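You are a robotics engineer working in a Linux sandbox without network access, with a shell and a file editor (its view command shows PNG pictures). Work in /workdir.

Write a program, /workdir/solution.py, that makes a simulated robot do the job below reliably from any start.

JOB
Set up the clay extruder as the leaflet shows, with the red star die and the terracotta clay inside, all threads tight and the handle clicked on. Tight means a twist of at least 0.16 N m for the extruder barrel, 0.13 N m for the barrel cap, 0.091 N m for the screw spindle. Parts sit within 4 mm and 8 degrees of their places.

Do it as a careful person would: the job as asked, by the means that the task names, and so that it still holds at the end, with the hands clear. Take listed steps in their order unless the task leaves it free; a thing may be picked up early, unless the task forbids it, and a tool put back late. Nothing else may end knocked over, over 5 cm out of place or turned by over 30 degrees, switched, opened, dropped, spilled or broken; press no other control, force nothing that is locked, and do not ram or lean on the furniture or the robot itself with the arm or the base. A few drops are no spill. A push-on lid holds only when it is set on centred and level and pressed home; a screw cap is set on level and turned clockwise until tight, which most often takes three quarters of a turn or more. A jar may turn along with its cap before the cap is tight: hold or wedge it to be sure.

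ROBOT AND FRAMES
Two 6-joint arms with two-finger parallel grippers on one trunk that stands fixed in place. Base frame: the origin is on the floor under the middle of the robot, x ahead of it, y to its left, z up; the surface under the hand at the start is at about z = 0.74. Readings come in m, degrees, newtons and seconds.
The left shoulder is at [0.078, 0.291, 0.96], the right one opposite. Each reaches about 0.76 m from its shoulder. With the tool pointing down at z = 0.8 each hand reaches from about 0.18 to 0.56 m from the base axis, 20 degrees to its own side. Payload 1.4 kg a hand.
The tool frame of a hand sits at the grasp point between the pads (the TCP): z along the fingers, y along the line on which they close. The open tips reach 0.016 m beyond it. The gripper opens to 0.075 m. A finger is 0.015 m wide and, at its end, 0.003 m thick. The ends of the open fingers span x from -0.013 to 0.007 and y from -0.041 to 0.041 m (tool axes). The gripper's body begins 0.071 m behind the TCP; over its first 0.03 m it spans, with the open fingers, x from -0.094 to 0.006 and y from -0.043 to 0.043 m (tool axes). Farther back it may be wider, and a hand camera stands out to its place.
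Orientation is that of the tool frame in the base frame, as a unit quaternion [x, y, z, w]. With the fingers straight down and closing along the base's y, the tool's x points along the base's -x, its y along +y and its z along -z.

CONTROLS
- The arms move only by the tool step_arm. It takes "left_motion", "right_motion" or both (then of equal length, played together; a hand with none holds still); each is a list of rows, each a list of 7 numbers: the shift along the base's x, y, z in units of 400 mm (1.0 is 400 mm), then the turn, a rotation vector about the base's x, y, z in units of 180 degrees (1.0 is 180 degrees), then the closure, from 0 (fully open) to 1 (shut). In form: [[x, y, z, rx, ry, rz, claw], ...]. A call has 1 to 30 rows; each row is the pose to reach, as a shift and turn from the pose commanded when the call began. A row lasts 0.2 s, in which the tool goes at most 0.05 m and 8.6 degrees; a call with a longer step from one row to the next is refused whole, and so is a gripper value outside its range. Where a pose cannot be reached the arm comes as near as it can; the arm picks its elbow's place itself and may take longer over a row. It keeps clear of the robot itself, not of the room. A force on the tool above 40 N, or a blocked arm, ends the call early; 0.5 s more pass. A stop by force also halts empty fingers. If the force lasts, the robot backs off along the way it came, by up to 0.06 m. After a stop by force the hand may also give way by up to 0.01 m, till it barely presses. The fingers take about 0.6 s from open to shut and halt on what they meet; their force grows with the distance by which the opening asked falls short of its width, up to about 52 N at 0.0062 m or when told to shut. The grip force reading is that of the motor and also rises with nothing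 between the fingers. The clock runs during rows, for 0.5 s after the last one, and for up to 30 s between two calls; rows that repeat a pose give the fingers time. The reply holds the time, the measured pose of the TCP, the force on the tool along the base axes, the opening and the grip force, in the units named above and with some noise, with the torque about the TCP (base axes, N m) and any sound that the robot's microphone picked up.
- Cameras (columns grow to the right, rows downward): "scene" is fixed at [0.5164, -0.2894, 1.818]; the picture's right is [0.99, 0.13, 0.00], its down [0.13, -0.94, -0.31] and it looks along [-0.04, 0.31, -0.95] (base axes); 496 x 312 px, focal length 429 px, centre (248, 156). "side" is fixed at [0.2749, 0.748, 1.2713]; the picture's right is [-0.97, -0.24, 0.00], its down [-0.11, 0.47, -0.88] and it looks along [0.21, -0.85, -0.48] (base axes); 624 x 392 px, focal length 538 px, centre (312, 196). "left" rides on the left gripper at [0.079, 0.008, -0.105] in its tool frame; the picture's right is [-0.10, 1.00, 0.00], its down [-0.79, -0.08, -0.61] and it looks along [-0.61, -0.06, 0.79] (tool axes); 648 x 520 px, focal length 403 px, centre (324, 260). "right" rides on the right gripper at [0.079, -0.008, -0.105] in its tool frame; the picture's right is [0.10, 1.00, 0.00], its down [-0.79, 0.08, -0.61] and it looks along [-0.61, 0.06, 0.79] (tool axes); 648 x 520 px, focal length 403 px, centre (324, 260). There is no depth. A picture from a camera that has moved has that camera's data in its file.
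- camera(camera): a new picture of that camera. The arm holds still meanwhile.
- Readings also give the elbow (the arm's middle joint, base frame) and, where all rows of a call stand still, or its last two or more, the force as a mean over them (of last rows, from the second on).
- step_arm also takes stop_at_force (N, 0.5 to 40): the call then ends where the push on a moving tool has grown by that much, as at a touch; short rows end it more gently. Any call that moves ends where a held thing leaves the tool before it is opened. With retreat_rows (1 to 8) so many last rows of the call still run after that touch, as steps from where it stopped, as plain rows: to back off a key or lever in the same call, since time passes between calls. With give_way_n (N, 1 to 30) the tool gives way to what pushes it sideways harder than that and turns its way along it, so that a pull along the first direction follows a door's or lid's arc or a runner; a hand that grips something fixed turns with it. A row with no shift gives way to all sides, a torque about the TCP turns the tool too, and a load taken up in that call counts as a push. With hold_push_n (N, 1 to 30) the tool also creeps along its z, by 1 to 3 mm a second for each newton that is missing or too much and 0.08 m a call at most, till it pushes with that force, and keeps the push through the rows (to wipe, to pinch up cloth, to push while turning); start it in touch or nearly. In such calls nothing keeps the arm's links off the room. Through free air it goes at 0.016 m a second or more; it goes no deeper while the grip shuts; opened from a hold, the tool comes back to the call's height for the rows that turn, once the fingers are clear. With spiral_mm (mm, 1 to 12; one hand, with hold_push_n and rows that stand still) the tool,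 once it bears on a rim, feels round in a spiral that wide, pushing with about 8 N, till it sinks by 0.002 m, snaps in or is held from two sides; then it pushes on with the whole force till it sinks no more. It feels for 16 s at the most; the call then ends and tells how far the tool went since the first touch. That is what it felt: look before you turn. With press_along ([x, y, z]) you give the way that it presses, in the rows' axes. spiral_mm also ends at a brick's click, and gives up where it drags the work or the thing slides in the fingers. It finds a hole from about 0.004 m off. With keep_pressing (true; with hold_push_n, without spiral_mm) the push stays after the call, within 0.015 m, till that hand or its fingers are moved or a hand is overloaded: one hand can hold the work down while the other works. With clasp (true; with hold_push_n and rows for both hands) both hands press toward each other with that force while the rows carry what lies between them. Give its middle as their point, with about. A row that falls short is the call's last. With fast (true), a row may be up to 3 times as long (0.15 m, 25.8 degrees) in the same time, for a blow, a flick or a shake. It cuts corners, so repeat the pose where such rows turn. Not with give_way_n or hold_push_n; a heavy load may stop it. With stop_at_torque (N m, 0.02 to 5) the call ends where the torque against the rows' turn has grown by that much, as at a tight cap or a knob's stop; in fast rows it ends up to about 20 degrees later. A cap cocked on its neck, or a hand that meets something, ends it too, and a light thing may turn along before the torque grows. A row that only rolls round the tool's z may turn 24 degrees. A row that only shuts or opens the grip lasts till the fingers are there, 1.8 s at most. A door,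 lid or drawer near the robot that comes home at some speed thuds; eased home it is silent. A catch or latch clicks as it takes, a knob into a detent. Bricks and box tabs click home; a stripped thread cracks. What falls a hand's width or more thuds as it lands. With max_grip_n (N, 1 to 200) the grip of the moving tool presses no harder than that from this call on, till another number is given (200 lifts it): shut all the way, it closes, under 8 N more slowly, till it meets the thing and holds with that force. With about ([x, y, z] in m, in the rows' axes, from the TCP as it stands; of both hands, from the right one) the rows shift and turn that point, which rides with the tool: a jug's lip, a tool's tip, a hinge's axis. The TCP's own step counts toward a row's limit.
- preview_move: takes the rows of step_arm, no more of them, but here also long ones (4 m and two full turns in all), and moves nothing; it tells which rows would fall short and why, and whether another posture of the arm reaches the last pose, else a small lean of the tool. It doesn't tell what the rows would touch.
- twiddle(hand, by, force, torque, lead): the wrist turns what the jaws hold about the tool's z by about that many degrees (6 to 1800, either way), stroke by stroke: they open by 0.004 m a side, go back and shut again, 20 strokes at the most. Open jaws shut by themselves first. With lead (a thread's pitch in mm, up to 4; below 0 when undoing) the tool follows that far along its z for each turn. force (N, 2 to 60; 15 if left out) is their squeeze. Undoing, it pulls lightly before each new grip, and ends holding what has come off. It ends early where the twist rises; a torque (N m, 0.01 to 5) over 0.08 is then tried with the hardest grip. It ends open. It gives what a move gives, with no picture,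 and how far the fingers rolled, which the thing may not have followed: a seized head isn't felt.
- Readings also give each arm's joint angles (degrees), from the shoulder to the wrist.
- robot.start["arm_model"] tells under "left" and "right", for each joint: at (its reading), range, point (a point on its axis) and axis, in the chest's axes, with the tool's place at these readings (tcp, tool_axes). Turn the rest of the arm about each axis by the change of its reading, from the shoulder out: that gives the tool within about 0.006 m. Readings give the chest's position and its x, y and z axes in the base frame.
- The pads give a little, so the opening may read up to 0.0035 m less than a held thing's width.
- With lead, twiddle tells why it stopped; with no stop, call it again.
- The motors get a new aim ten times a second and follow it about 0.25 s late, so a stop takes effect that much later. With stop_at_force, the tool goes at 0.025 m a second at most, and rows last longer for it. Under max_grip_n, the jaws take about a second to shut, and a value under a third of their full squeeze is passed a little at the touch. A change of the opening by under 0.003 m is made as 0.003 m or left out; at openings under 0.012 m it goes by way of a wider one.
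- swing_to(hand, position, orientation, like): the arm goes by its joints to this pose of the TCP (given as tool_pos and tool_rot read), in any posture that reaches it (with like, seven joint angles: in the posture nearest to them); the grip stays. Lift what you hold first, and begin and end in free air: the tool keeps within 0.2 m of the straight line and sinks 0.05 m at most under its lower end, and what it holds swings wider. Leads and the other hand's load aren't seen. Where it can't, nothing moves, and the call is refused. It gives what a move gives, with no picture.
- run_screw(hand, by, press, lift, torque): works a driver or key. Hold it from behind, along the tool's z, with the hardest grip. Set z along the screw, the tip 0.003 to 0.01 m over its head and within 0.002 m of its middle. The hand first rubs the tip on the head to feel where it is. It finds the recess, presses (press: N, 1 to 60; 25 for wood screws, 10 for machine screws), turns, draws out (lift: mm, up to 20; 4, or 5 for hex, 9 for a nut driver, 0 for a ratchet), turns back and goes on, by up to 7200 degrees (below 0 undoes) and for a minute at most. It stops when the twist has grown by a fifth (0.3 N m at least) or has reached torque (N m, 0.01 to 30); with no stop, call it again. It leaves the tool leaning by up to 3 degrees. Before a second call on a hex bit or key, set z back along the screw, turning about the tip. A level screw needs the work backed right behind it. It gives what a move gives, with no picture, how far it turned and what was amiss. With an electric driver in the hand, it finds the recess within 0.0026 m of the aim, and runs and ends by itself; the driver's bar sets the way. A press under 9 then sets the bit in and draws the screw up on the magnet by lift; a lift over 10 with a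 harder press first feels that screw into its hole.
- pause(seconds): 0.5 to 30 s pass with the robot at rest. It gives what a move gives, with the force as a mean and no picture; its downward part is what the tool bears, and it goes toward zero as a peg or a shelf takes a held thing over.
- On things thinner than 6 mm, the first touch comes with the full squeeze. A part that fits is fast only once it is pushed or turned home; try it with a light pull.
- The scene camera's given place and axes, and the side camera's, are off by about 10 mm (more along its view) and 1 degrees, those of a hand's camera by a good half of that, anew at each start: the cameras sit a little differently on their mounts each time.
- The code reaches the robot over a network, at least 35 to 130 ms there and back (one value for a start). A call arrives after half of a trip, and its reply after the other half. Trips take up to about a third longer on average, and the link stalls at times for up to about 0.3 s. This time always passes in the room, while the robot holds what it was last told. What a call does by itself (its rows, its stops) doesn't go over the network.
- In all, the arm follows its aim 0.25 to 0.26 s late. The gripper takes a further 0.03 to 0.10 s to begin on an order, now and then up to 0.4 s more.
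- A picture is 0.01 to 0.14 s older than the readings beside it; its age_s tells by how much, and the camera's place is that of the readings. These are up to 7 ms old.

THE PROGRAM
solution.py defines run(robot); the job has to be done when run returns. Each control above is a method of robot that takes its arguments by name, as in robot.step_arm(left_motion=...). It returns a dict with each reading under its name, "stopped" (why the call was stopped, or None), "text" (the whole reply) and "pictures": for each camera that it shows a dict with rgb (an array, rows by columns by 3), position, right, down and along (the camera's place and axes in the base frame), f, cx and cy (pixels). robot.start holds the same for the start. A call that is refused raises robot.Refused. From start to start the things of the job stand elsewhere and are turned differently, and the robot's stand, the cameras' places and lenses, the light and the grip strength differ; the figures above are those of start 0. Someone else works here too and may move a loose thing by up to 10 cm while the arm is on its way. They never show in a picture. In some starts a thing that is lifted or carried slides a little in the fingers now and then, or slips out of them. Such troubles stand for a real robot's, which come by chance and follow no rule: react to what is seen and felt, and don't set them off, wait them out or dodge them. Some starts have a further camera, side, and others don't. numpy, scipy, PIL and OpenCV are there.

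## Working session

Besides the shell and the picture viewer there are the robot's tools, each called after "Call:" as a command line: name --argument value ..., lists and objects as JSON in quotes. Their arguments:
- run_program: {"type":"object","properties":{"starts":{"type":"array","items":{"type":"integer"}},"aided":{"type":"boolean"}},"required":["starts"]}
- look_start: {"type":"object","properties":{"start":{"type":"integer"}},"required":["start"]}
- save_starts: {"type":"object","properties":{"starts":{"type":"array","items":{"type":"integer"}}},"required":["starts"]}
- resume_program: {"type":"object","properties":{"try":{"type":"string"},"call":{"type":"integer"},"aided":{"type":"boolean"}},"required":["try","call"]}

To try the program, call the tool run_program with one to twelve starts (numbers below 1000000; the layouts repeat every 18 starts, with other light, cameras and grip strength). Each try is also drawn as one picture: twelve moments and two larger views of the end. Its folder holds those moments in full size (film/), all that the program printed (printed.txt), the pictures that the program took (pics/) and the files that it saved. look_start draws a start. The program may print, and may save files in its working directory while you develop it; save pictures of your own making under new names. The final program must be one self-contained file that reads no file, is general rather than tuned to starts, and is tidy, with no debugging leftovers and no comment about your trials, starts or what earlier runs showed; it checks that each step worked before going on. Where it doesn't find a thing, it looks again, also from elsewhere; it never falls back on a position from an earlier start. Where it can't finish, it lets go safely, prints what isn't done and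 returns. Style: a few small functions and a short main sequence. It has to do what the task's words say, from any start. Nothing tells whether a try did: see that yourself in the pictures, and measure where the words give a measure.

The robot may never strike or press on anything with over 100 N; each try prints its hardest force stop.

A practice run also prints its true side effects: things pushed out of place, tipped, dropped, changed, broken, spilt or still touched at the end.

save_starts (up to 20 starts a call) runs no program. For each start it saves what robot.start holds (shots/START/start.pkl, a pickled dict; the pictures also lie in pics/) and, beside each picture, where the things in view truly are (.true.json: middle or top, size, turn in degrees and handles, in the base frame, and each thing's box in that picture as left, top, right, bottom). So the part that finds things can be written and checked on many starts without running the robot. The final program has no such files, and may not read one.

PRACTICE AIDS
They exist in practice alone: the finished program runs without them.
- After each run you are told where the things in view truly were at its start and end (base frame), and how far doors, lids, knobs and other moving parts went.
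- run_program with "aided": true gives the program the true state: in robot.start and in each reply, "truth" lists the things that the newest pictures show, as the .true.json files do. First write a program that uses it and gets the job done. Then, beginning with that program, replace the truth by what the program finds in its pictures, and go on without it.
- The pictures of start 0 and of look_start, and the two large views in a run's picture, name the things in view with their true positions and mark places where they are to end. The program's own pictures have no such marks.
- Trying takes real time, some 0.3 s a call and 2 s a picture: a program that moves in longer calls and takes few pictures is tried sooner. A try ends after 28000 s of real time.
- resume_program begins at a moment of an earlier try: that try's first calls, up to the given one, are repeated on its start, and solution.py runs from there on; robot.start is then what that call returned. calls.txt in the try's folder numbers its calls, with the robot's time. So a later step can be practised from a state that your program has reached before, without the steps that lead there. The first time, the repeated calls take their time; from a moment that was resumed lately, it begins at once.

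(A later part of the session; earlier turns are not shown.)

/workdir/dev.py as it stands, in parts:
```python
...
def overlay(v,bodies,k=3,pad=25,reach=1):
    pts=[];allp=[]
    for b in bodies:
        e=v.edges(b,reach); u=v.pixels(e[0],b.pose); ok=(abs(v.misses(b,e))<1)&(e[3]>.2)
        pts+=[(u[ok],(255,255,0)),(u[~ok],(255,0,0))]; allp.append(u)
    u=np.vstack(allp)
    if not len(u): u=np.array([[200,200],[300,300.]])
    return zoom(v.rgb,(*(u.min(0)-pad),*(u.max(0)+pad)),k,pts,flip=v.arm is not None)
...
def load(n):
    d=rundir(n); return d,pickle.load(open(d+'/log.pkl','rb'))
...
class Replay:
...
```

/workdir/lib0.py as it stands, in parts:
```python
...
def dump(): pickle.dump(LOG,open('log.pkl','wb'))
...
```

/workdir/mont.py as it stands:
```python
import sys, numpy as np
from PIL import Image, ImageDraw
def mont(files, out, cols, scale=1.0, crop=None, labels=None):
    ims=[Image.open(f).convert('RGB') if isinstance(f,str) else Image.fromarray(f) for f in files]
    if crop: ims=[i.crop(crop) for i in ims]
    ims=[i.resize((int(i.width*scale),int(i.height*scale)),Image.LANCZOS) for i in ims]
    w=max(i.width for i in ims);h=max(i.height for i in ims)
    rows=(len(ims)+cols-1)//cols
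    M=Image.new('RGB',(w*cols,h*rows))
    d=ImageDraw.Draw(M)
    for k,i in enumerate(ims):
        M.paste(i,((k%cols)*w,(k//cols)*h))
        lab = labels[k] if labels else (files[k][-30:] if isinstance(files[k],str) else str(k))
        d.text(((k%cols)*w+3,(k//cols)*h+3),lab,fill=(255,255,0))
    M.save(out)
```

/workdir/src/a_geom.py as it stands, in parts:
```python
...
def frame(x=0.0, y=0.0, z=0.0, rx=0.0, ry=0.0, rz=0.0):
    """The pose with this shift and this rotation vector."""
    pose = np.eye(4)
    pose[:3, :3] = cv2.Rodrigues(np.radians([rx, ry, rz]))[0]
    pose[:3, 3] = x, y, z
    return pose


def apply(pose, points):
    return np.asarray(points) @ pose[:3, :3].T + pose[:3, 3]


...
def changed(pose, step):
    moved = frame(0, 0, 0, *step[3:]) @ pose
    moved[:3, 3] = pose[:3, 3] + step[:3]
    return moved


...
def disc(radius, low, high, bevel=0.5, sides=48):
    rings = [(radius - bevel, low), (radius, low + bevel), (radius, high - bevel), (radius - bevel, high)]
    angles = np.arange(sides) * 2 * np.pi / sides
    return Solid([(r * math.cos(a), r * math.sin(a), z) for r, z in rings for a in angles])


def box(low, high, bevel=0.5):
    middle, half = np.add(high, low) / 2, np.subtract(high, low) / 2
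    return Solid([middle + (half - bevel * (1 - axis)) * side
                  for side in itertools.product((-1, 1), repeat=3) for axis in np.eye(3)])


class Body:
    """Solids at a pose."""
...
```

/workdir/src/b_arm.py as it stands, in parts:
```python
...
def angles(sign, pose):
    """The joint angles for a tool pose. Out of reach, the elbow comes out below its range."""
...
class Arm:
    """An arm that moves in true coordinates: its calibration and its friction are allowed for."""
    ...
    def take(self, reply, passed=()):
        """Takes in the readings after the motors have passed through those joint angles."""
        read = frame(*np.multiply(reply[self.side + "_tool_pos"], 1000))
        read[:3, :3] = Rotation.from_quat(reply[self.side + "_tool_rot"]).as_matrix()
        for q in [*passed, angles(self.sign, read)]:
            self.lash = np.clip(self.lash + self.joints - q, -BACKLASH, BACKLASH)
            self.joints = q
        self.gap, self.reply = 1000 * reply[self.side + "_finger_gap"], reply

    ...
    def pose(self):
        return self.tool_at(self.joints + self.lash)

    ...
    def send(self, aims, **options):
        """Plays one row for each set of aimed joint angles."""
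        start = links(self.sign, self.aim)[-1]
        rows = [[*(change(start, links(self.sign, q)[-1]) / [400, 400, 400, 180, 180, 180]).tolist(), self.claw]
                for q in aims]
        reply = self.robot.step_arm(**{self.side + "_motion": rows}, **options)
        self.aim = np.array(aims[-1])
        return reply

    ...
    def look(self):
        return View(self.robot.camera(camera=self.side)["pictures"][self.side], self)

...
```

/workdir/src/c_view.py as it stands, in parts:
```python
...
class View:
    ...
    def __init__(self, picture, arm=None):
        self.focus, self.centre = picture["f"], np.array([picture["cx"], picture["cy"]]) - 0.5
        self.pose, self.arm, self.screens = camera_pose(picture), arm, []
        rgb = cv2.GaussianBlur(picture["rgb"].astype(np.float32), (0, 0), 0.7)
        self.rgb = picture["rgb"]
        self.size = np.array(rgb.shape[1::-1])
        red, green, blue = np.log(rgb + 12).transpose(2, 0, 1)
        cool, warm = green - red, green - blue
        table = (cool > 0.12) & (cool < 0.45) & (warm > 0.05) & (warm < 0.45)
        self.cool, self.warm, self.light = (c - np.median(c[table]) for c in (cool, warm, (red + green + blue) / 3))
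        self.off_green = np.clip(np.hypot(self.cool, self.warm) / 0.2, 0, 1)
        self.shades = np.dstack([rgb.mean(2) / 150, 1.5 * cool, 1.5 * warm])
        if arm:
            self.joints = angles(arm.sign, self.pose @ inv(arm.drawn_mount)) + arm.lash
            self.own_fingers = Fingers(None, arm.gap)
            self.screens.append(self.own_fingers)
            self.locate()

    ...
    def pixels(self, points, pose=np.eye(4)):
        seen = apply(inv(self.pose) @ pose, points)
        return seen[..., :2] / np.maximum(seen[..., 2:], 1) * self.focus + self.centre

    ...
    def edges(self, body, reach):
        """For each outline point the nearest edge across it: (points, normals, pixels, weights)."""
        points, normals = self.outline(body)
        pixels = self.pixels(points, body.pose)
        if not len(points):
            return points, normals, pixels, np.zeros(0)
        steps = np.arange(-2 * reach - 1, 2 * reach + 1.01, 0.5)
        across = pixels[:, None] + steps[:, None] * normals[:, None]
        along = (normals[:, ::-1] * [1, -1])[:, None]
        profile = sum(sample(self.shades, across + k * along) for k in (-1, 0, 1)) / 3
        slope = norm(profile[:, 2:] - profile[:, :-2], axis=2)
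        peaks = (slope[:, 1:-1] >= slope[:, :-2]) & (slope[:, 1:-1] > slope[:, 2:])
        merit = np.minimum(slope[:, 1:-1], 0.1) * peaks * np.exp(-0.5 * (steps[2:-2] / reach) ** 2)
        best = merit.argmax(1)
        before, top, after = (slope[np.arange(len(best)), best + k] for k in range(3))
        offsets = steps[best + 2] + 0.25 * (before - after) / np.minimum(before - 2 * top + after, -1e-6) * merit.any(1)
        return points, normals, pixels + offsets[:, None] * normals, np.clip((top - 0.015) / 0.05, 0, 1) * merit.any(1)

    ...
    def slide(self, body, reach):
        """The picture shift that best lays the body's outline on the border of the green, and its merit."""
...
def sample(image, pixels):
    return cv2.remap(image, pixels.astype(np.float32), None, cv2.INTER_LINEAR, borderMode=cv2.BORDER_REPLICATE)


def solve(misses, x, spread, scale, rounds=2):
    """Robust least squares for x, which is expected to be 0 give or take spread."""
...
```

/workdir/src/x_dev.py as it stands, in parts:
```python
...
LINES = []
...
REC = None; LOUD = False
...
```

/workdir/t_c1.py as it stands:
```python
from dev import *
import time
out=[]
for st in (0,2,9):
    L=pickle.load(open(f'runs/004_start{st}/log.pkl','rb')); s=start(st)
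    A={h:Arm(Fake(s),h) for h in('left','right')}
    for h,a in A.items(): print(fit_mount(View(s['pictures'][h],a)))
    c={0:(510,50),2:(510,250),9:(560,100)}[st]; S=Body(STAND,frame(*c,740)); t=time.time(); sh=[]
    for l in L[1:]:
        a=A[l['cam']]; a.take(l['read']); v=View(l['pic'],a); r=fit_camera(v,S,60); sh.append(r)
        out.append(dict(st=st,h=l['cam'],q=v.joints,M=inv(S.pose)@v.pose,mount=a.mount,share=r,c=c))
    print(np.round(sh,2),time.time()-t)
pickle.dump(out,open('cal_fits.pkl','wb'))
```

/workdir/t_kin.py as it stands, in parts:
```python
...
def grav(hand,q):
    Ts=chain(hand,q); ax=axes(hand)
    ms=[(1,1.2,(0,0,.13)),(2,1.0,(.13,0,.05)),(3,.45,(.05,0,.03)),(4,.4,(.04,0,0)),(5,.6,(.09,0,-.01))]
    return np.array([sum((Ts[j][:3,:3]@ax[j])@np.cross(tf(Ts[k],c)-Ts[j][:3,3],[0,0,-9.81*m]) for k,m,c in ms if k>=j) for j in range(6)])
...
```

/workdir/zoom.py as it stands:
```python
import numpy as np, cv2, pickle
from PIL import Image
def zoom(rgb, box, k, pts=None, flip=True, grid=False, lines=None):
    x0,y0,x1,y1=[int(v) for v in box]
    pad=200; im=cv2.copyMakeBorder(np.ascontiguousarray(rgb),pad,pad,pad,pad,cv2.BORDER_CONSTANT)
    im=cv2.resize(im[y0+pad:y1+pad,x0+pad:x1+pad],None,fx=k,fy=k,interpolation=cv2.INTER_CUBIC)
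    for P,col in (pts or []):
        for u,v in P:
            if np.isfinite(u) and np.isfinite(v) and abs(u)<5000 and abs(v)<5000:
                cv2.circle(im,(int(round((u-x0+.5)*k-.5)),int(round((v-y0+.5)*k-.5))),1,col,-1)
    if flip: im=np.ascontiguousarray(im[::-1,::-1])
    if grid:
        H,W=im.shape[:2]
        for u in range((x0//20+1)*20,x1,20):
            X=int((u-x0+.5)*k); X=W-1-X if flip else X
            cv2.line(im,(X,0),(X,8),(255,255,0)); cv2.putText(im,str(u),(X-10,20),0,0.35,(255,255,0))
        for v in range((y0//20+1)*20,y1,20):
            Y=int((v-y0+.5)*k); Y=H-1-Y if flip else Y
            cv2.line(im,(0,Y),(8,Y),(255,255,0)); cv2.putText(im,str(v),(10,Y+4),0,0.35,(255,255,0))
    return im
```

```bash
cd /workdir && cat > t_lag.py <<'E'
from dev import *
from t_kin import grav
import matplotlib
E
cat > t_lag.py <<'E'
from dev import *
from t_kin import grav
for run in ('008_start6','008_start4'):
    d,log=load(run)
    for h,sg in(('left',1),('right',-1)):
        def rd(r):
            T=frame(*np.multiply(r[h+'_tool_pos'],1000)); T[:3,:3]=Rotation.from_quat(r[h+'_tool_rot']).as_matrix(); return T
        C=rd(log[0][2]); q0=angles(sg,C); D=[]
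        for name,k,r in log[1:]:
            if name!='step_arm' or h+'_motion' not in k: continue
            rows=np.array(k[h+'_motion'])[:,:6]*[400,400,400,180,180,180]
            C=changed(C,rows[-1]); qc=angles(sg,C); q=angles(sg,rd(r)); D.append((qc-q,q-q0,grav(h,q),q)); q0=q
        lag,dq,tau,Q=map(np.array,zip(*D))
        print(run,h)
        for j in range(6):
            m=abs(dq[:,j])>3; s=np.sign(dq[m,j]); A=np.c_[s,np.ones(m.sum()),s*(abs(tau[m,j])-abs(tau[m,j]).mean()),tau[m,j]-tau[m,j].mean()]
            x=np.linalg.lstsq(A,lag[m,j],rcond=None)[0]; print('  j',j,m.sum(),x,'sd',np.std(lag[m,j]-A@x).round(2),'tau',tau[m,j].mean().round(2),tau[m,j].std().round(2))
        if h=='left': print(np.c_[lag,dq][-32:-16])
E
python3 t_lag.py
```

```text
008_start6 left
  j 0 42 [ 0.1  -0.07  0.    0.  ] sd 0.25 tau 0.0 0.0
  j 1 33 [ 1.03 -0.02  0.11 -0.02] sd 0.32 tau 7.05 2.83
  j 2 45 [ 0.98 -0.3   0.01 -0.18] sd 0.38 tau 5.35 0.39
  j 3 46 [1.07 0.06 0.42 0.08] sd 0.28 tau 0.64 0.37
  j 4 41 [ 0.84  0.1   0.69 -0.1 ] sd 0.18 tau 0.0 0.14
  j 5 46 [  0.81   0.07 -40.47 -67.46] sd 0.23 tau -0.0 0.0
[[ 0.3   1.48 -1.64  1.34  0.83  1.37  2.82  0.28 -5.56  3.39  9.93 14.19]
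 [ 0.25  1.31 -0.01 -0.67  0.65  0.89  0.03  1.03  3.57 -5.15  0.13  0.82]
 [ 0.19  1.33 -1.67  1.42 -0.69 -0.36 -0.    0.04 -0.31  0.53 -0.56 -0.06]
 [ 0.21  1.32  0.08 -0.91  1.   -0.69 -0.07 -0.02  0.03  0.02  0.21 -0.02]
 [ 0.07  1.29  0.16 -0.89  0.6  -0.64  0.09  0.01  0.01 -0.02  0.4  -0.39]
 [ 0.11  1.25  0.26 -0.87 -0.57 -0.38 -0.11  0.03 -0.01 -0.03 -0.74 -0.25]
 [ 0.05  1.24  0.24 -0.77  0.72 -0.32 -0.02 -0.03  0.11 -0.1   0.61  0.02]
 [ 0.02  1.15  0.27 -0.82 -0.78 -0.2  -0.04  0.06 -0.06  0.05 -0.4  -0.03]
 [ 0.47  1.27  0.56 -1.33  1.24  1.18  1.38  0.28  8.68 -8.74  8.44 12.  ]
 [ 0.48  1.04  0.58 -1.57  0.65  0.86  0.16  2.43  3.21 -5.39  1.    0.82]
 [ 0.52 -1.65  0.63 -1.07 -0.43 -0.34 -0.03 -0.21 -0.04 -0.75 -0.83 -0.09]
 [ 0.39 -1.6   0.6   1.19 -0.4  -0.5   0.15 -0.13  0.1   0.04  0.05  0.01]
 [-0.18 -1.47  0.45  1.15 -0.23 -0.56 -0.38 -0.05  0.11  0.05 -0.08 -0.1 ]
 [-0.23  1.26 -1.36  1.3   0.86 -0.62  0.06  0.16  0.04 -0.14  0.62 -0.02]
 [-0.22  1.06 -1.17  1.   -0.54 -0.76  0.01  0.29 -0.19  0.39 -0.5   0.11]
 [-0.11 -1.71 -1.19  0.92 -0.44 -0.59 -0.1  -0.23 -0.    0.08 -0.1  -0.33]]
008_start6 right
  j 0 17 [ 0.05 -0.13  0.    0.  ] sd 0.16 tau 0.0 0.0
  j 1 17 [ 1.08 -0.02  0.14 -0.02] sd 0.27 tau 8.41 2.42
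  j 2 17 [ 0.88 -0.43  0.47 -0.05] sd 0.44 tau 5.41 0.29
  j 3 16 [ 0.63  0.43  1.29 -0.85] sd 0.28 tau 0.61 0.3
  j 4 14 [ 0.75 -0.05  0.8   0.04] sd 0.12 tau -0.0 0.19
  j 5 15 [   0.97   -0.07 -138.2    69.72] sd 0.16 tau 0.0 0.0
008_start4 left
  j 0 30 [ 0.31 -0.    0.    0.  ] sd 0.26 tau 0.0 0.0
  j 1 28 [ 1.14 -0.1   0.09 -0.  ] sd 0.27 tau 8.06 2.44
  j 2 40 [ 0.98 -0.25  0.11 -0.51] sd 0.34 tau 5.44 0.35
  j 3 38 [ 0.97  0.03  0.45 -0.17] sd 0.31 tau 0.68 0.32
  j 4 35 [ 0.83  0.09  0.38 -0.38] sd 0.17 tau 0.01 0.14
  j 5 38 [   1.02    0.02  254.58 -125.06] sd 0.25 tau 0.0 0.0
[[ 0.17  1.72 -1.42  1.16  0.93  1.25  2.54  0.47 -6.68  3.97  9.17 13.59]
 [ 0.1   1.53  0.44 -0.92  0.51  0.84  0.05  0.69  4.13 -5.6   0.41  1.23]
 [ 0.06  1.43  0.46  0.76 -0.8  -0.44 -0.02  0.11  0.03  0.84 -0.59 -0.03]
 [ 0.07  1.33  0.38 -0.78 -0.43 -0.88 -0.07  0.09  0.1  -0.76 -0.35  0.13]
 [-0.01  1.38  0.35  0.91  0.75 -0.8   0.01  0.02 -0.04  0.6   0.71 -0.53]
 [-0.02  1.45  0.2  -0.69 -0.66 -0.84 -0.06 -0.02  0.11 -0.7  -0.5   0.04]
 [-0.05  1.4  -1.23  0.86  0.66 -0.8  -0.03  0.11 -0.24  0.75  0.59 -0.04]
 [-0.1   1.4  -1.22 -0.66 -0.69 -0.9  -0.01 -0.04  0.08 -0.78 -0.56  0.11]
 [ 0.46 -1.25  0.31 -1.13  0.89  0.93  1.25 -0.74 10.29 -9.12  8.81 11.69]
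 [ 0.65  1.17  0.6  -1.32  0.62  0.99  0.11  2.38  2.49 -4.83  0.27  0.39]
 [ 0.38  1.17  0.72 -0.76 -0.84  0.77  0.33 -0.03  0.11 -0.74 -0.45  0.29]
 [-0.19  1.06  0.77  1.15 -0.48 -0.38 -0.36  0.07 -0.04  0.39 -0.33 -0.21]
 [-0.22  1.05  0.61  1.06  0.8  -0.46 -0.01 -0.06  0.17  0.1   0.58  0.08]
 [-0.27  0.96  0.61  1.12  0.61 -0.48  0.02  0.02 -0.    0.01  0.11 -0.01]
 [-0.28  0.98  0.21  1.31 -0.65 -0.52 -0.03 -0.09  0.4  -0.13 -0.57  0.04]
 [-0.26  0.8  -1.31  0.64  0.79 -0.56 -0.04  0.12 -0.25  0.54  0.47 -0.02]]
008_start4 right
  j 0 20 [ 0.23 -0.04  0.    0.  ] sd 0.25 tau 0.0 0.0
  j 1 17 [ 0.95 -0.11  0.16  0.01] sd 0.19 tau 7.51 2.5
  j 2 16 [ 0.83 -0.28 -0.38 -0.02] sd 0.32 tau 5.29 0.28
  j 3 16 [ 0.64  0.23  0.41 -0.32] sd 0.3 tau 0.53 0.32
  j 4 18 [ 0.74  0.08  0.13 -0.39] sd 0.11 tau -0.02 0.16
  j 5 20 [   0.77   -0.05 -107.38  -22.21] sd 0.18 tau 0.0 0.0
```

```bash
cd /workdir && cat > t_cl.py <<'E'
from dev import *
import dev
exec(open('e1.py').read(),dev.__dict__)
out=[]
for run in ('008_start6','008_start4'):
    V=[]; look=Arm.look
    def look2(s):
        v=look(s); V.append((dev.REC.n,v)); return v
    Arm.look=look2; dev.LOUD=False; dev.LINES.clear()
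    try: dev.run(Replay(run))
    except Done as e: print(e)
    Arm.look=look
    names={int(l.split()[-1]):' '.join(l.split()[2:-1]) for l in dev.LINES if 'closeup' in l}
    for n,v in V:
        if n in names:
            v.arm=None; out.append((run,names[n],v,dev.REC.truth[names[n]]))
pickle.dump(out,open('closeups.pkl','wb'))
ims=[]
for run,name,v,t in out:
    if run=='008_start6' and name[-4:] in('rrel','ndle',' cap','ston'):
        u=v.pixels(np.array(t['centre'])*1000); r=90 if name[-4:] in('rrel','ndle') else 45
        ims.append(zoom(v.rgb,(u[0]-r,u[1]-r,u[0]+r,u[1]+r),180/r))
print([(r[-1],n) for r,n,_,_ in out]); mont(ims,'v/a.png',5)
E
python3 t_cl.py
```

```text
[('6', 'star die'), ('6', 'star die'), ('6', 'star die'), ('6', 'star die'), ('6', 'star die'), ('6', 'terracotta clay roll'), ('6', 'terracotta clay roll'), ('6', 'terracotta clay roll'), ('6', 'brass piston'), ('6', 'brass piston'), ('6', 'brass piston'), ('6', 'extruder barrel'), ('6', 'extruder barrel'), ('6', 'extruder barrel'), ('6', 'extruder barrel'), ('6', 'extruder barrel'), ('6', 'extruder barrel'), ('6', 'barrel cap'), ('6', 'barrel cap'), ('6', 'barrel cap'), ('6', 'barrel cap'), ('6', 'barrel cap'), ('6', 'barrel cap'), ('6', 'screw spindle'), ('6', 'screw spindle'), ('6', 'screw spindle'), ('6', 'screw spindle'), ('6', 'screw spindle'), ('6', 'tee handle'), ('6', 'tee handle'), ('4', 'star die'), ('4', 'star die'), ('4', 'terracotta clay roll'), ('4', 'terracotta clay roll'), ('4', 'terracotta clay roll'), ('4', 'brass piston'), ('4', 'brass piston'), ('4', 'brass piston'), ('4', 'brass piston'), ('4', 'brass piston'), ('4', 'brass piston'), ('4', 'extruder barrel'), ('4', 'extruder barrel'), ('4', 'extruder barrel'), ('4', 'extruder barrel'), ('4', 'extruder barrel'), ('4', 'barrel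 cap'), ('4', 'barrel cap'), ('4', 'screw spindle'), ('4', 'screw spindle'), ('4', 'tee handle'), ('4', 'tee handle')]
```

View /workdir/v/a.png

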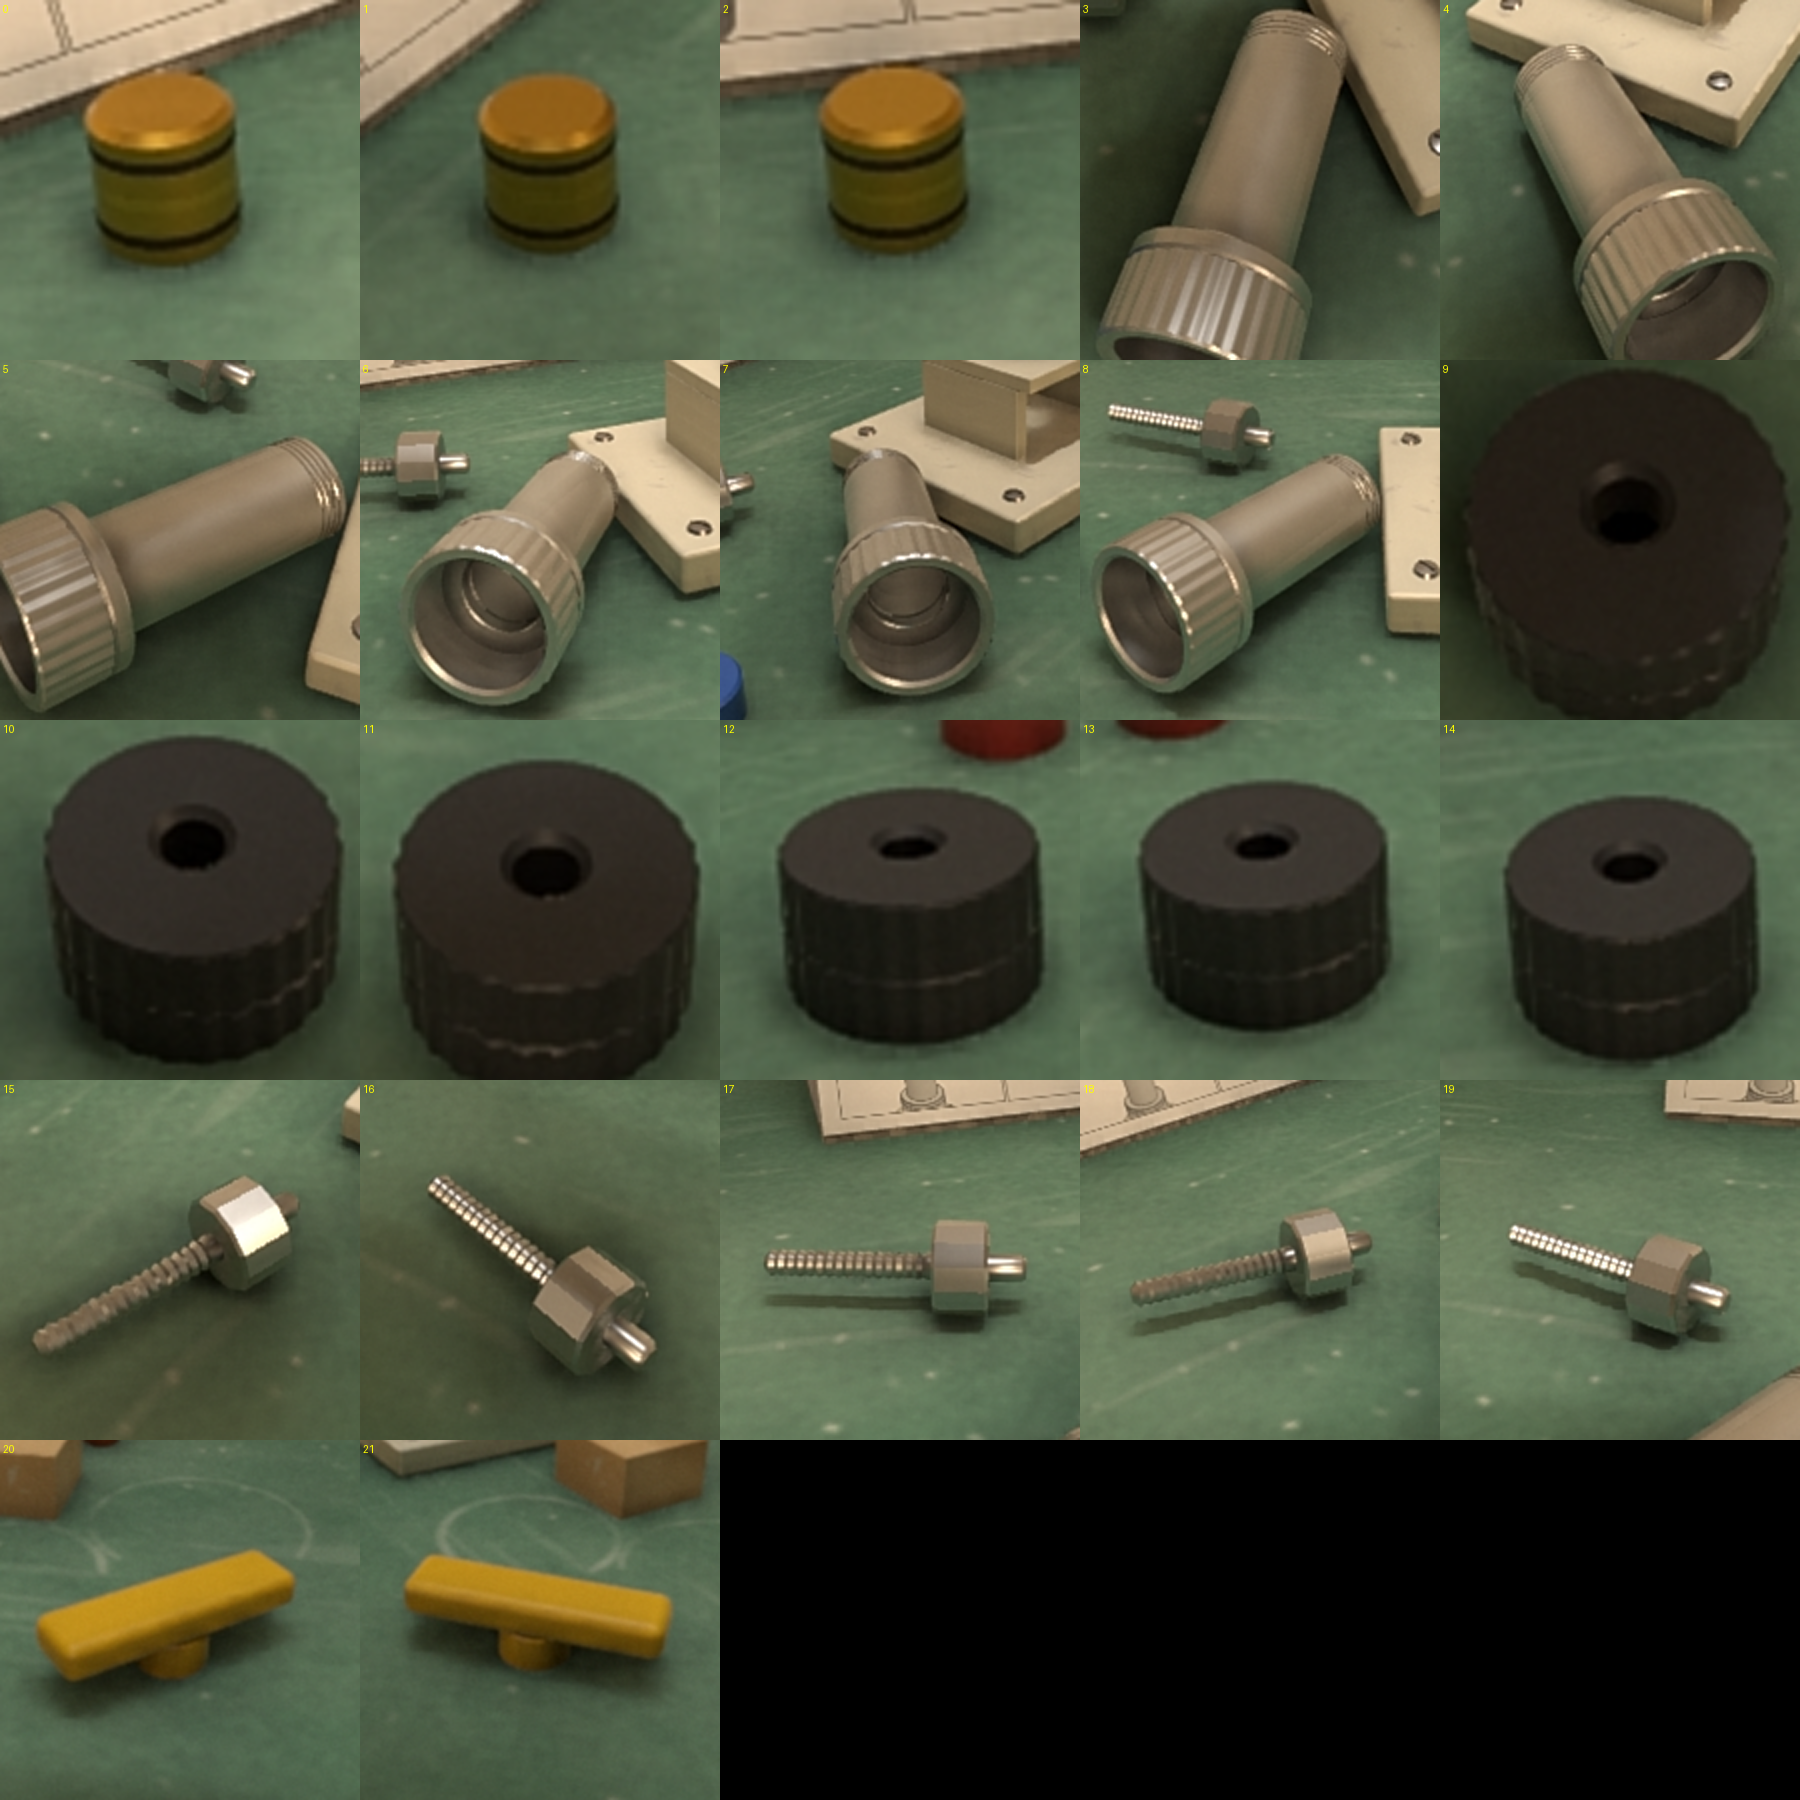

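```bash
cd /workdir && cat > t_prof.py <<'E'
from dev import *
C=pickle.load(open('closeups.pkl','rb'))
M={'star die':(lambda g:[disc(g[0],0,g[1],g[2])],[12.8,13,.7]),
 'terracotta clay roll':(lambda g:[disc(g[0],0,g[1],g[2])],[10,50,2]),
 'brass piston':(lambda g:[disc(g[0],0,g[1],g[2])],[10.8,22,1.2]),
 'barrel cap':(lambda g:[disc(g[0],0,g[2],.4),disc(g[1],g[2],g[3],.4)],[19,19.3,8,22]),
 'extruder barrel':(lambda g:[disc(g[0],0,g[1],.6),disc(g[2],g[1],g[3],g[4])],[21.2,26,15,95,1]),
 'screw spindle':(lambda g:[disc(g[0],0,g[1],.8),disc(g[2],g[1],g[3],.6),disc(g[4],g[3],g[5],.8)],[4,50,13.3,67,4,79]),
 'tee handle':(lambda g:[disc(g[0],0,g[1],.5),box((-g[2],-g[3],g[1]),(g[2],g[3],g[4]),g[5])],[11,12,42,11,24,2])}
ims=[]
for name,(mk,g) in M.items():
    g=np.array(g,float); V=[]
    for run,n,v,t in C:
        if n!=name: continue
        c=np.array(t['centre'])*1000; h=t['size'][2]*500
        P=frame(*c)@frame(rz=t['yaw'])
        if name=='extruder barrel': P=P@frame(ry=t['tilt'])
        if name=='screw spindle': P=P@frame(ry=-90)
        V.append((v,Body(mk(g),P@frame(z=-h)),run,P@frame(z=-h)))
    runs=sorted({r[2] for r in V}); n=len(g); x=np.zeros(n+6*len(runs)+3*len(V))
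    lying=name in('extruder barrel','screw spindle')
    sp=np.array([1]*n+([1,1,1,1,1,.001] if lying else [1,1,.4,.001,.001,1])*len(runs)+[.4]*3*len(V))
    def poses(x): return [frame(*x[n+6*len(runs)+3*i:][:3])@P@frame(*x[n+6*runs.index(r):][:6]) for i,(v,b,r,P) in enumerate(V)]
    for reach in(4,3,2,1.5,1,1):
        S=mk(g+x[:n]); E=[]
        for (v,b,r,_),P in zip(V,poses(x)):
            b.solids=S;b.pose=P; p,N,q,w=v.edges(b,reach)
            k=np.array([abs((p@s.planes[:,:3].T+s.planes[:,3]).max(1)) for s in S]).argmin(0); E.append((N,q,w,k))
        def res(x):
            S=mk(g+x[:n]); out=[]
            for (v,b,r,_),P,(N,q,w,k) in zip(V,poses(x),E):
                sup=np.array([(v.pixels(s.corners,P)@N.T).max(0) for s in S]); out.append((sup[k,np.arange(len(k))]-(N*q).sum(1))*w)
            return np.concatenate(out)
        x=solve(res,x,sp,reach/2,2)
    print(name,g+x[:n],x[n:n+12],np.median(abs(res(x))).round(2))
    for (v,b,r,_),P in zip(V,poses(x)): b.solids=mk(g+x[:n]); b.pose=P
    for i in(0,-1): v=V[i][0]; im=overlay(v,[V[i][1]],4,8); ims.append(cv2.resize(im[::-1,::-1],None,fx=420/max(im.shape),fy=420/max(im.shape),interpolation=cv2.INTER_AREA))
mont(ims,'v/a.png',5,.85)
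E
python3 t_prof.py
```

```text
star die [12.6  12.41  0.59] [ 2.61 -0.57 -0.18 -0.    0.    0.12  1.21  2.51  0.16  0.    0.    0.21] 0.2
terracotta clay roll [ 9.68 47.28  0.5 ] [ 1.52  0.61  0.04 -0.   -0.   -0.05  1.55 -0.23 -1.12  0.    0.   -0.02] 0.27
brass piston [10.22 22.15  3.04] [-1.35  0.68 -0.65  0.   -0.    0.04 -0.4   0.03  1.22 -0.   -0.    0.03] 0.42
barrel cap [19.3  19.23  7.82 21.  ] [-1.72  1.09 -0.88 -0.    0.    0.02 -1.65  1.53 -1.05 -0.    0.    0.14] 0.26
extruder barrel [21.55 21.29 15.13 94.61  2.37] [2.   1.72 1.06 0.99 0.29 0.   1.79 0.85 1.19 0.58 0.56 0.  ] 0.19
screw spindle [ 2.74 51.81 12.87 67.18  3.19 78.53] [-1.52 -2.25  1.29 -0.68  0.35 -0.   -0.53  0.98 -0.98  0.28 -1.14 -0.  ] 0.37
tee handle [10.55 12.39 41.29 10.97 22.56  3.18] [ 1.31  0.84 -0.43  0.    0.    0.68 -1.11 -0.1  -0.27  0.   -0.    2.34] 0.61
```

View /workdir/v/a.png

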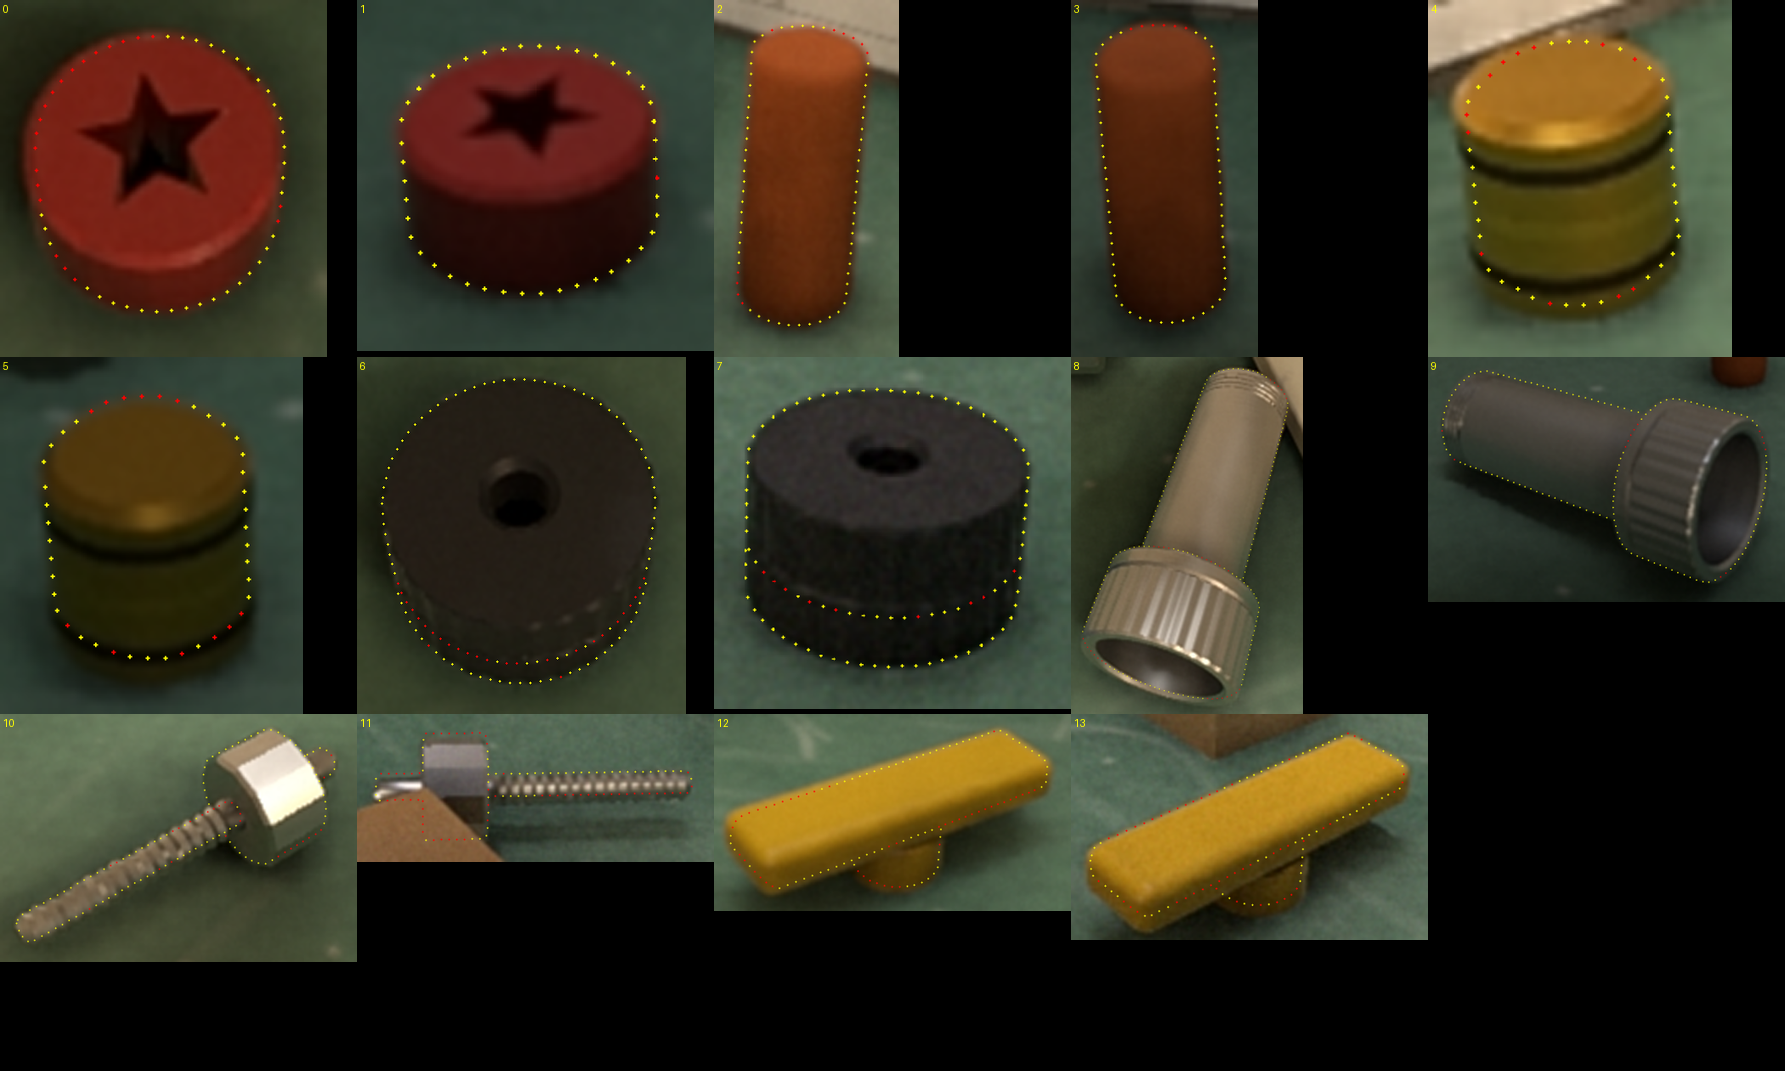

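```bash
cd /workdir && python3 - <<'E'
s=open('src/c_view.py').read()
old="""        merit = np.minimum(slope[:, 1:-1], 0.1) * peaks * np.exp(-0.5 * (steps[2:-2] / reach) ** 2)
"""
new="""        inside, outside = (sample(self.off_green, across[:, 2:-2] + k * normals[:, None]) for k in (-2, 3))
        merit = np.minimum(slope[:, 1:-1], 0.08) * peaks * np.exp(-0.5 * (steps[2:-2] / reach) ** 2)
        merit *= 0.15 + np.maximum(inside - outside, 0)
"""
assert old in s
open('src/c_view.py','w').write(s.replace(old,new))
s=open('t_prof.py').read()
s=s.replace("+[.4]*3*len(V))","+[1.2]*3*len(V))").replace("    for reach in(4,3","""    for i,(v,b,r,P) in enumerate(V):
        D,m=v.slide(b,12); z=apply(inv(v.pose),P[:3,3])[2]; x[n+6*len(runs)+3*i:][:3]=v.pose[:3,:2]@D*z/v.focus
    for reach in(4,3""").replace("[disc(g[0],0,g[2],.4),disc(g[1],g[2],g[3],.4)],[19,19.3,8,22]","[disc(g[0],0,g[1],.4)],[19.3,22]").replace("[21.2,26,15,95,1]","[21.4,22,15,95,1]").replace("[11,12,42,11,24,2]","[11,12,42,11,24,1]")
open('t_prof.py','w').write(s)
E
python3 t_prof.py
```

```text
star die [12.68 12.55  0.75] [ 1.57  0.11 -0.18 -0.    0.    0.1   1.05  1.87  0.19 -0.    0.    0.2 ] 0.17
terracotta clay roll [ 9.65 48.37  1.17] [ 1.11  0.72 -0.04 -0.   -0.   -0.08  1.13  0.22 -0.46  0.    0.    0.02] 0.23
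brass piston [10.26 21.28  0.97] [-1.65  0.92 -0.39 -0.    0.    0.   -0.78 -0.01  0.4  -0.   -0.    0.02] 0.22
barrel cap [19.2  21.17] [-1.04  0.69 -0.27 -0.   -0.    0.05 -1.19  1.59 -0.42 -0.    0.    0.36] 0.17
extruder barrel [21.44 22.29 15.08 94.19  1.13] [ 1.28  1.7   0.48  0.89  0.2   0.    1.24  0.33  0.4   0.45  0.75 -0.  ] 0.21
screw spindle [ 2.79 51.71 13.24 66.82  2.39 78.79] [-1.12 -1.09  0.78 -0.45 -0.57 -0.   -0.37  0.42 -0.52 -0.77 -1.    0.  ] 0.37
tee handle [10.72 12.14 41.   10.52 23.1   2.3 ] [ 1.65  0.97 -0.31 -0.    0.    0.13 -0.73  0.31 -0.22 -0.   -0.    0.87] 0.21
```

View /workdir/v/a.png

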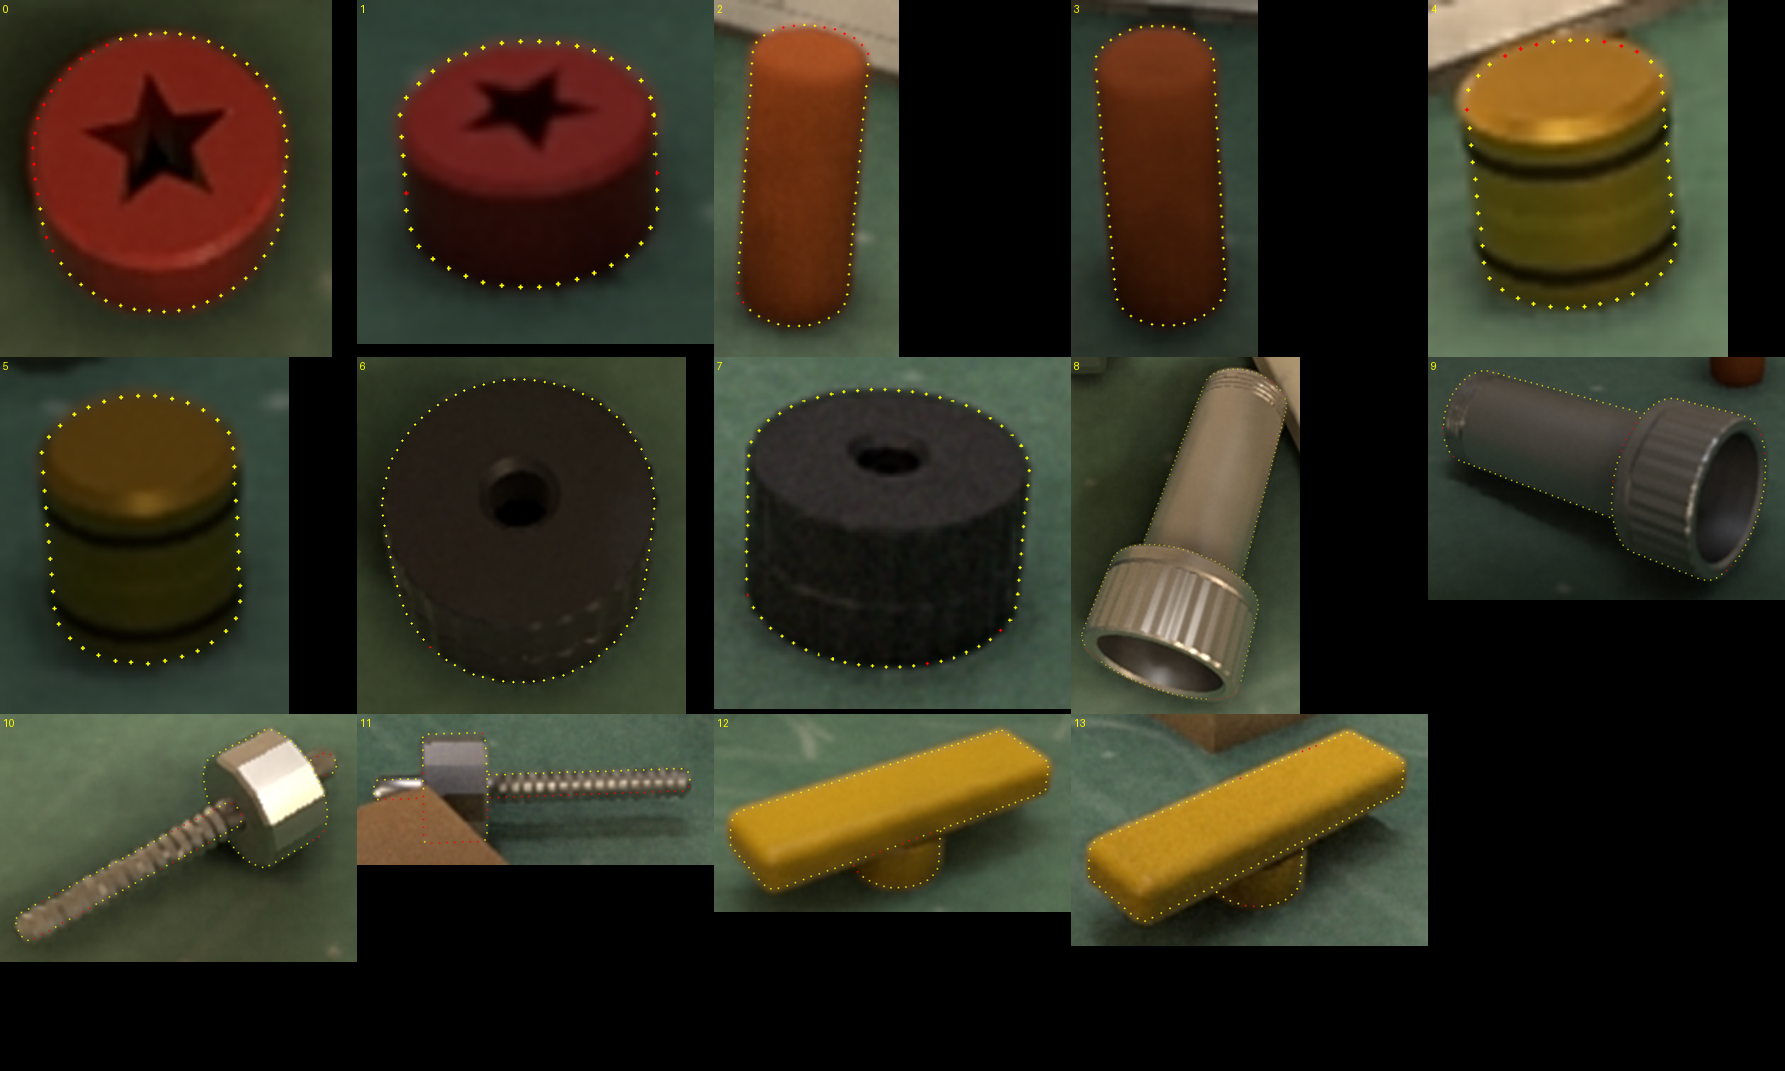

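```bash
cd /workdir && python3 - <<'E'
s=open('src/c_view.py').read()
s=s.replace("""        self.shades = np.dstack([rgb.mean(2) / 150, 1.5 * cool, 1.5 * warm])
""","""        self.shades = rgb @ np.float32([[1 / 3, -2, 0], [1 / 3, 2, 2], [1 / 3, 0, -2]])
""").replace("slope = norm(profile[:, 2:] - profile[:, :-2], axis=2)","slope = norm(profile[:, 2:] - profile[:, :-2], axis=2) / (profile[..., 0].mean(1, keepdims=True) + 50)")
open('src/c_view.py','w').write(s)
E
python3 t_cl.py >/dev/null; python3 t_prof.py; python3 t_c1.py
```

```text
star die [12.78 12.75  0.62] [ 1.76 -0.48 -0.15 -0.    0.    0.04  0.82  1.9   0.07  0.    0.   -0.13] 0.1
terracotta clay roll [10.03 48.48  1.48] [ 1.52  1.22 -0.2  -0.   -0.   -0.02  1.06  0.59 -0.53 -0.    0.    0.05] 0.19
brass piston [10.67 21.86  1.2 ] [-1.47  1.47 -0.48  0.   -0.    0.06 -0.19 -0.21  0.32  0.   -0.    0.01] 0.17
barrel cap [19.36 21.51] [-1.32  1.53 -0.38 -0.    0.    0.27  0.35  0.04 -0.87 -0.12 -0.45 -0.12] 0.14
extruder barrel [21.25 22.3  14.93 94.32  1.42] [ 0.53  0.33 -0.13  0.49  0.8   0.   -0.2   2.15  0.33  0.75 -0.47 -0.87] 0.23
screw spindle [ 2.73 51.72 13.1  66.96  3.05 78.49] [-0.39  0.67 -0.88 -0.22 -0.93 -0.   -0.28  1.08 -0.51 -0.54 -0.2   0.41] 0.44
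tee handle [11.55 11.81 41.52 10.94 23.56  2.28] [-0.84 -0.15 -0.15  0.   -0.    0.77 -1.08  0.63 -1.14  0.14  0.17 -0.17] 0.12
True
True
[0.83 0.87 0.82 0.79 0.84 0.85 0.84 0.86 0.89 0.82 0.85 0.9  0.92 0.9  0.82 0.9  0.83 0.85 0.83 0.86 0.86 0.86 0.89 0.85 0.83 0.76 0.76 0.82 0.83 0.8  0.93 0.83] 31.370369911193848
True
True
[0.81 0.81 0.86 0.92 0.76 0.92 0.81 0.83 0.84 0.83 0.84 0.86 0.81 0.86 0.82 0.9  0.81 0.74 0.82 0.77 0.8  0.91 0.89 0.88 0.81 0.84 0.88 0.9  0.88 0.85 0.82 0.88] 26.24490261077881
True
True
[0.87 0.86 0.85 0.91 0.87 0.87 0.91 0.88 0.86 0.9  0.82 0.86 0.86 0.87 0.86 0.85 0.91 0.93 0.89 0.88 0.86 0.88 0.85 0.83 0.81 0.82 0.9  0.87 0.85 0.86 0.89 0.8 ] 26.920709133148193
```

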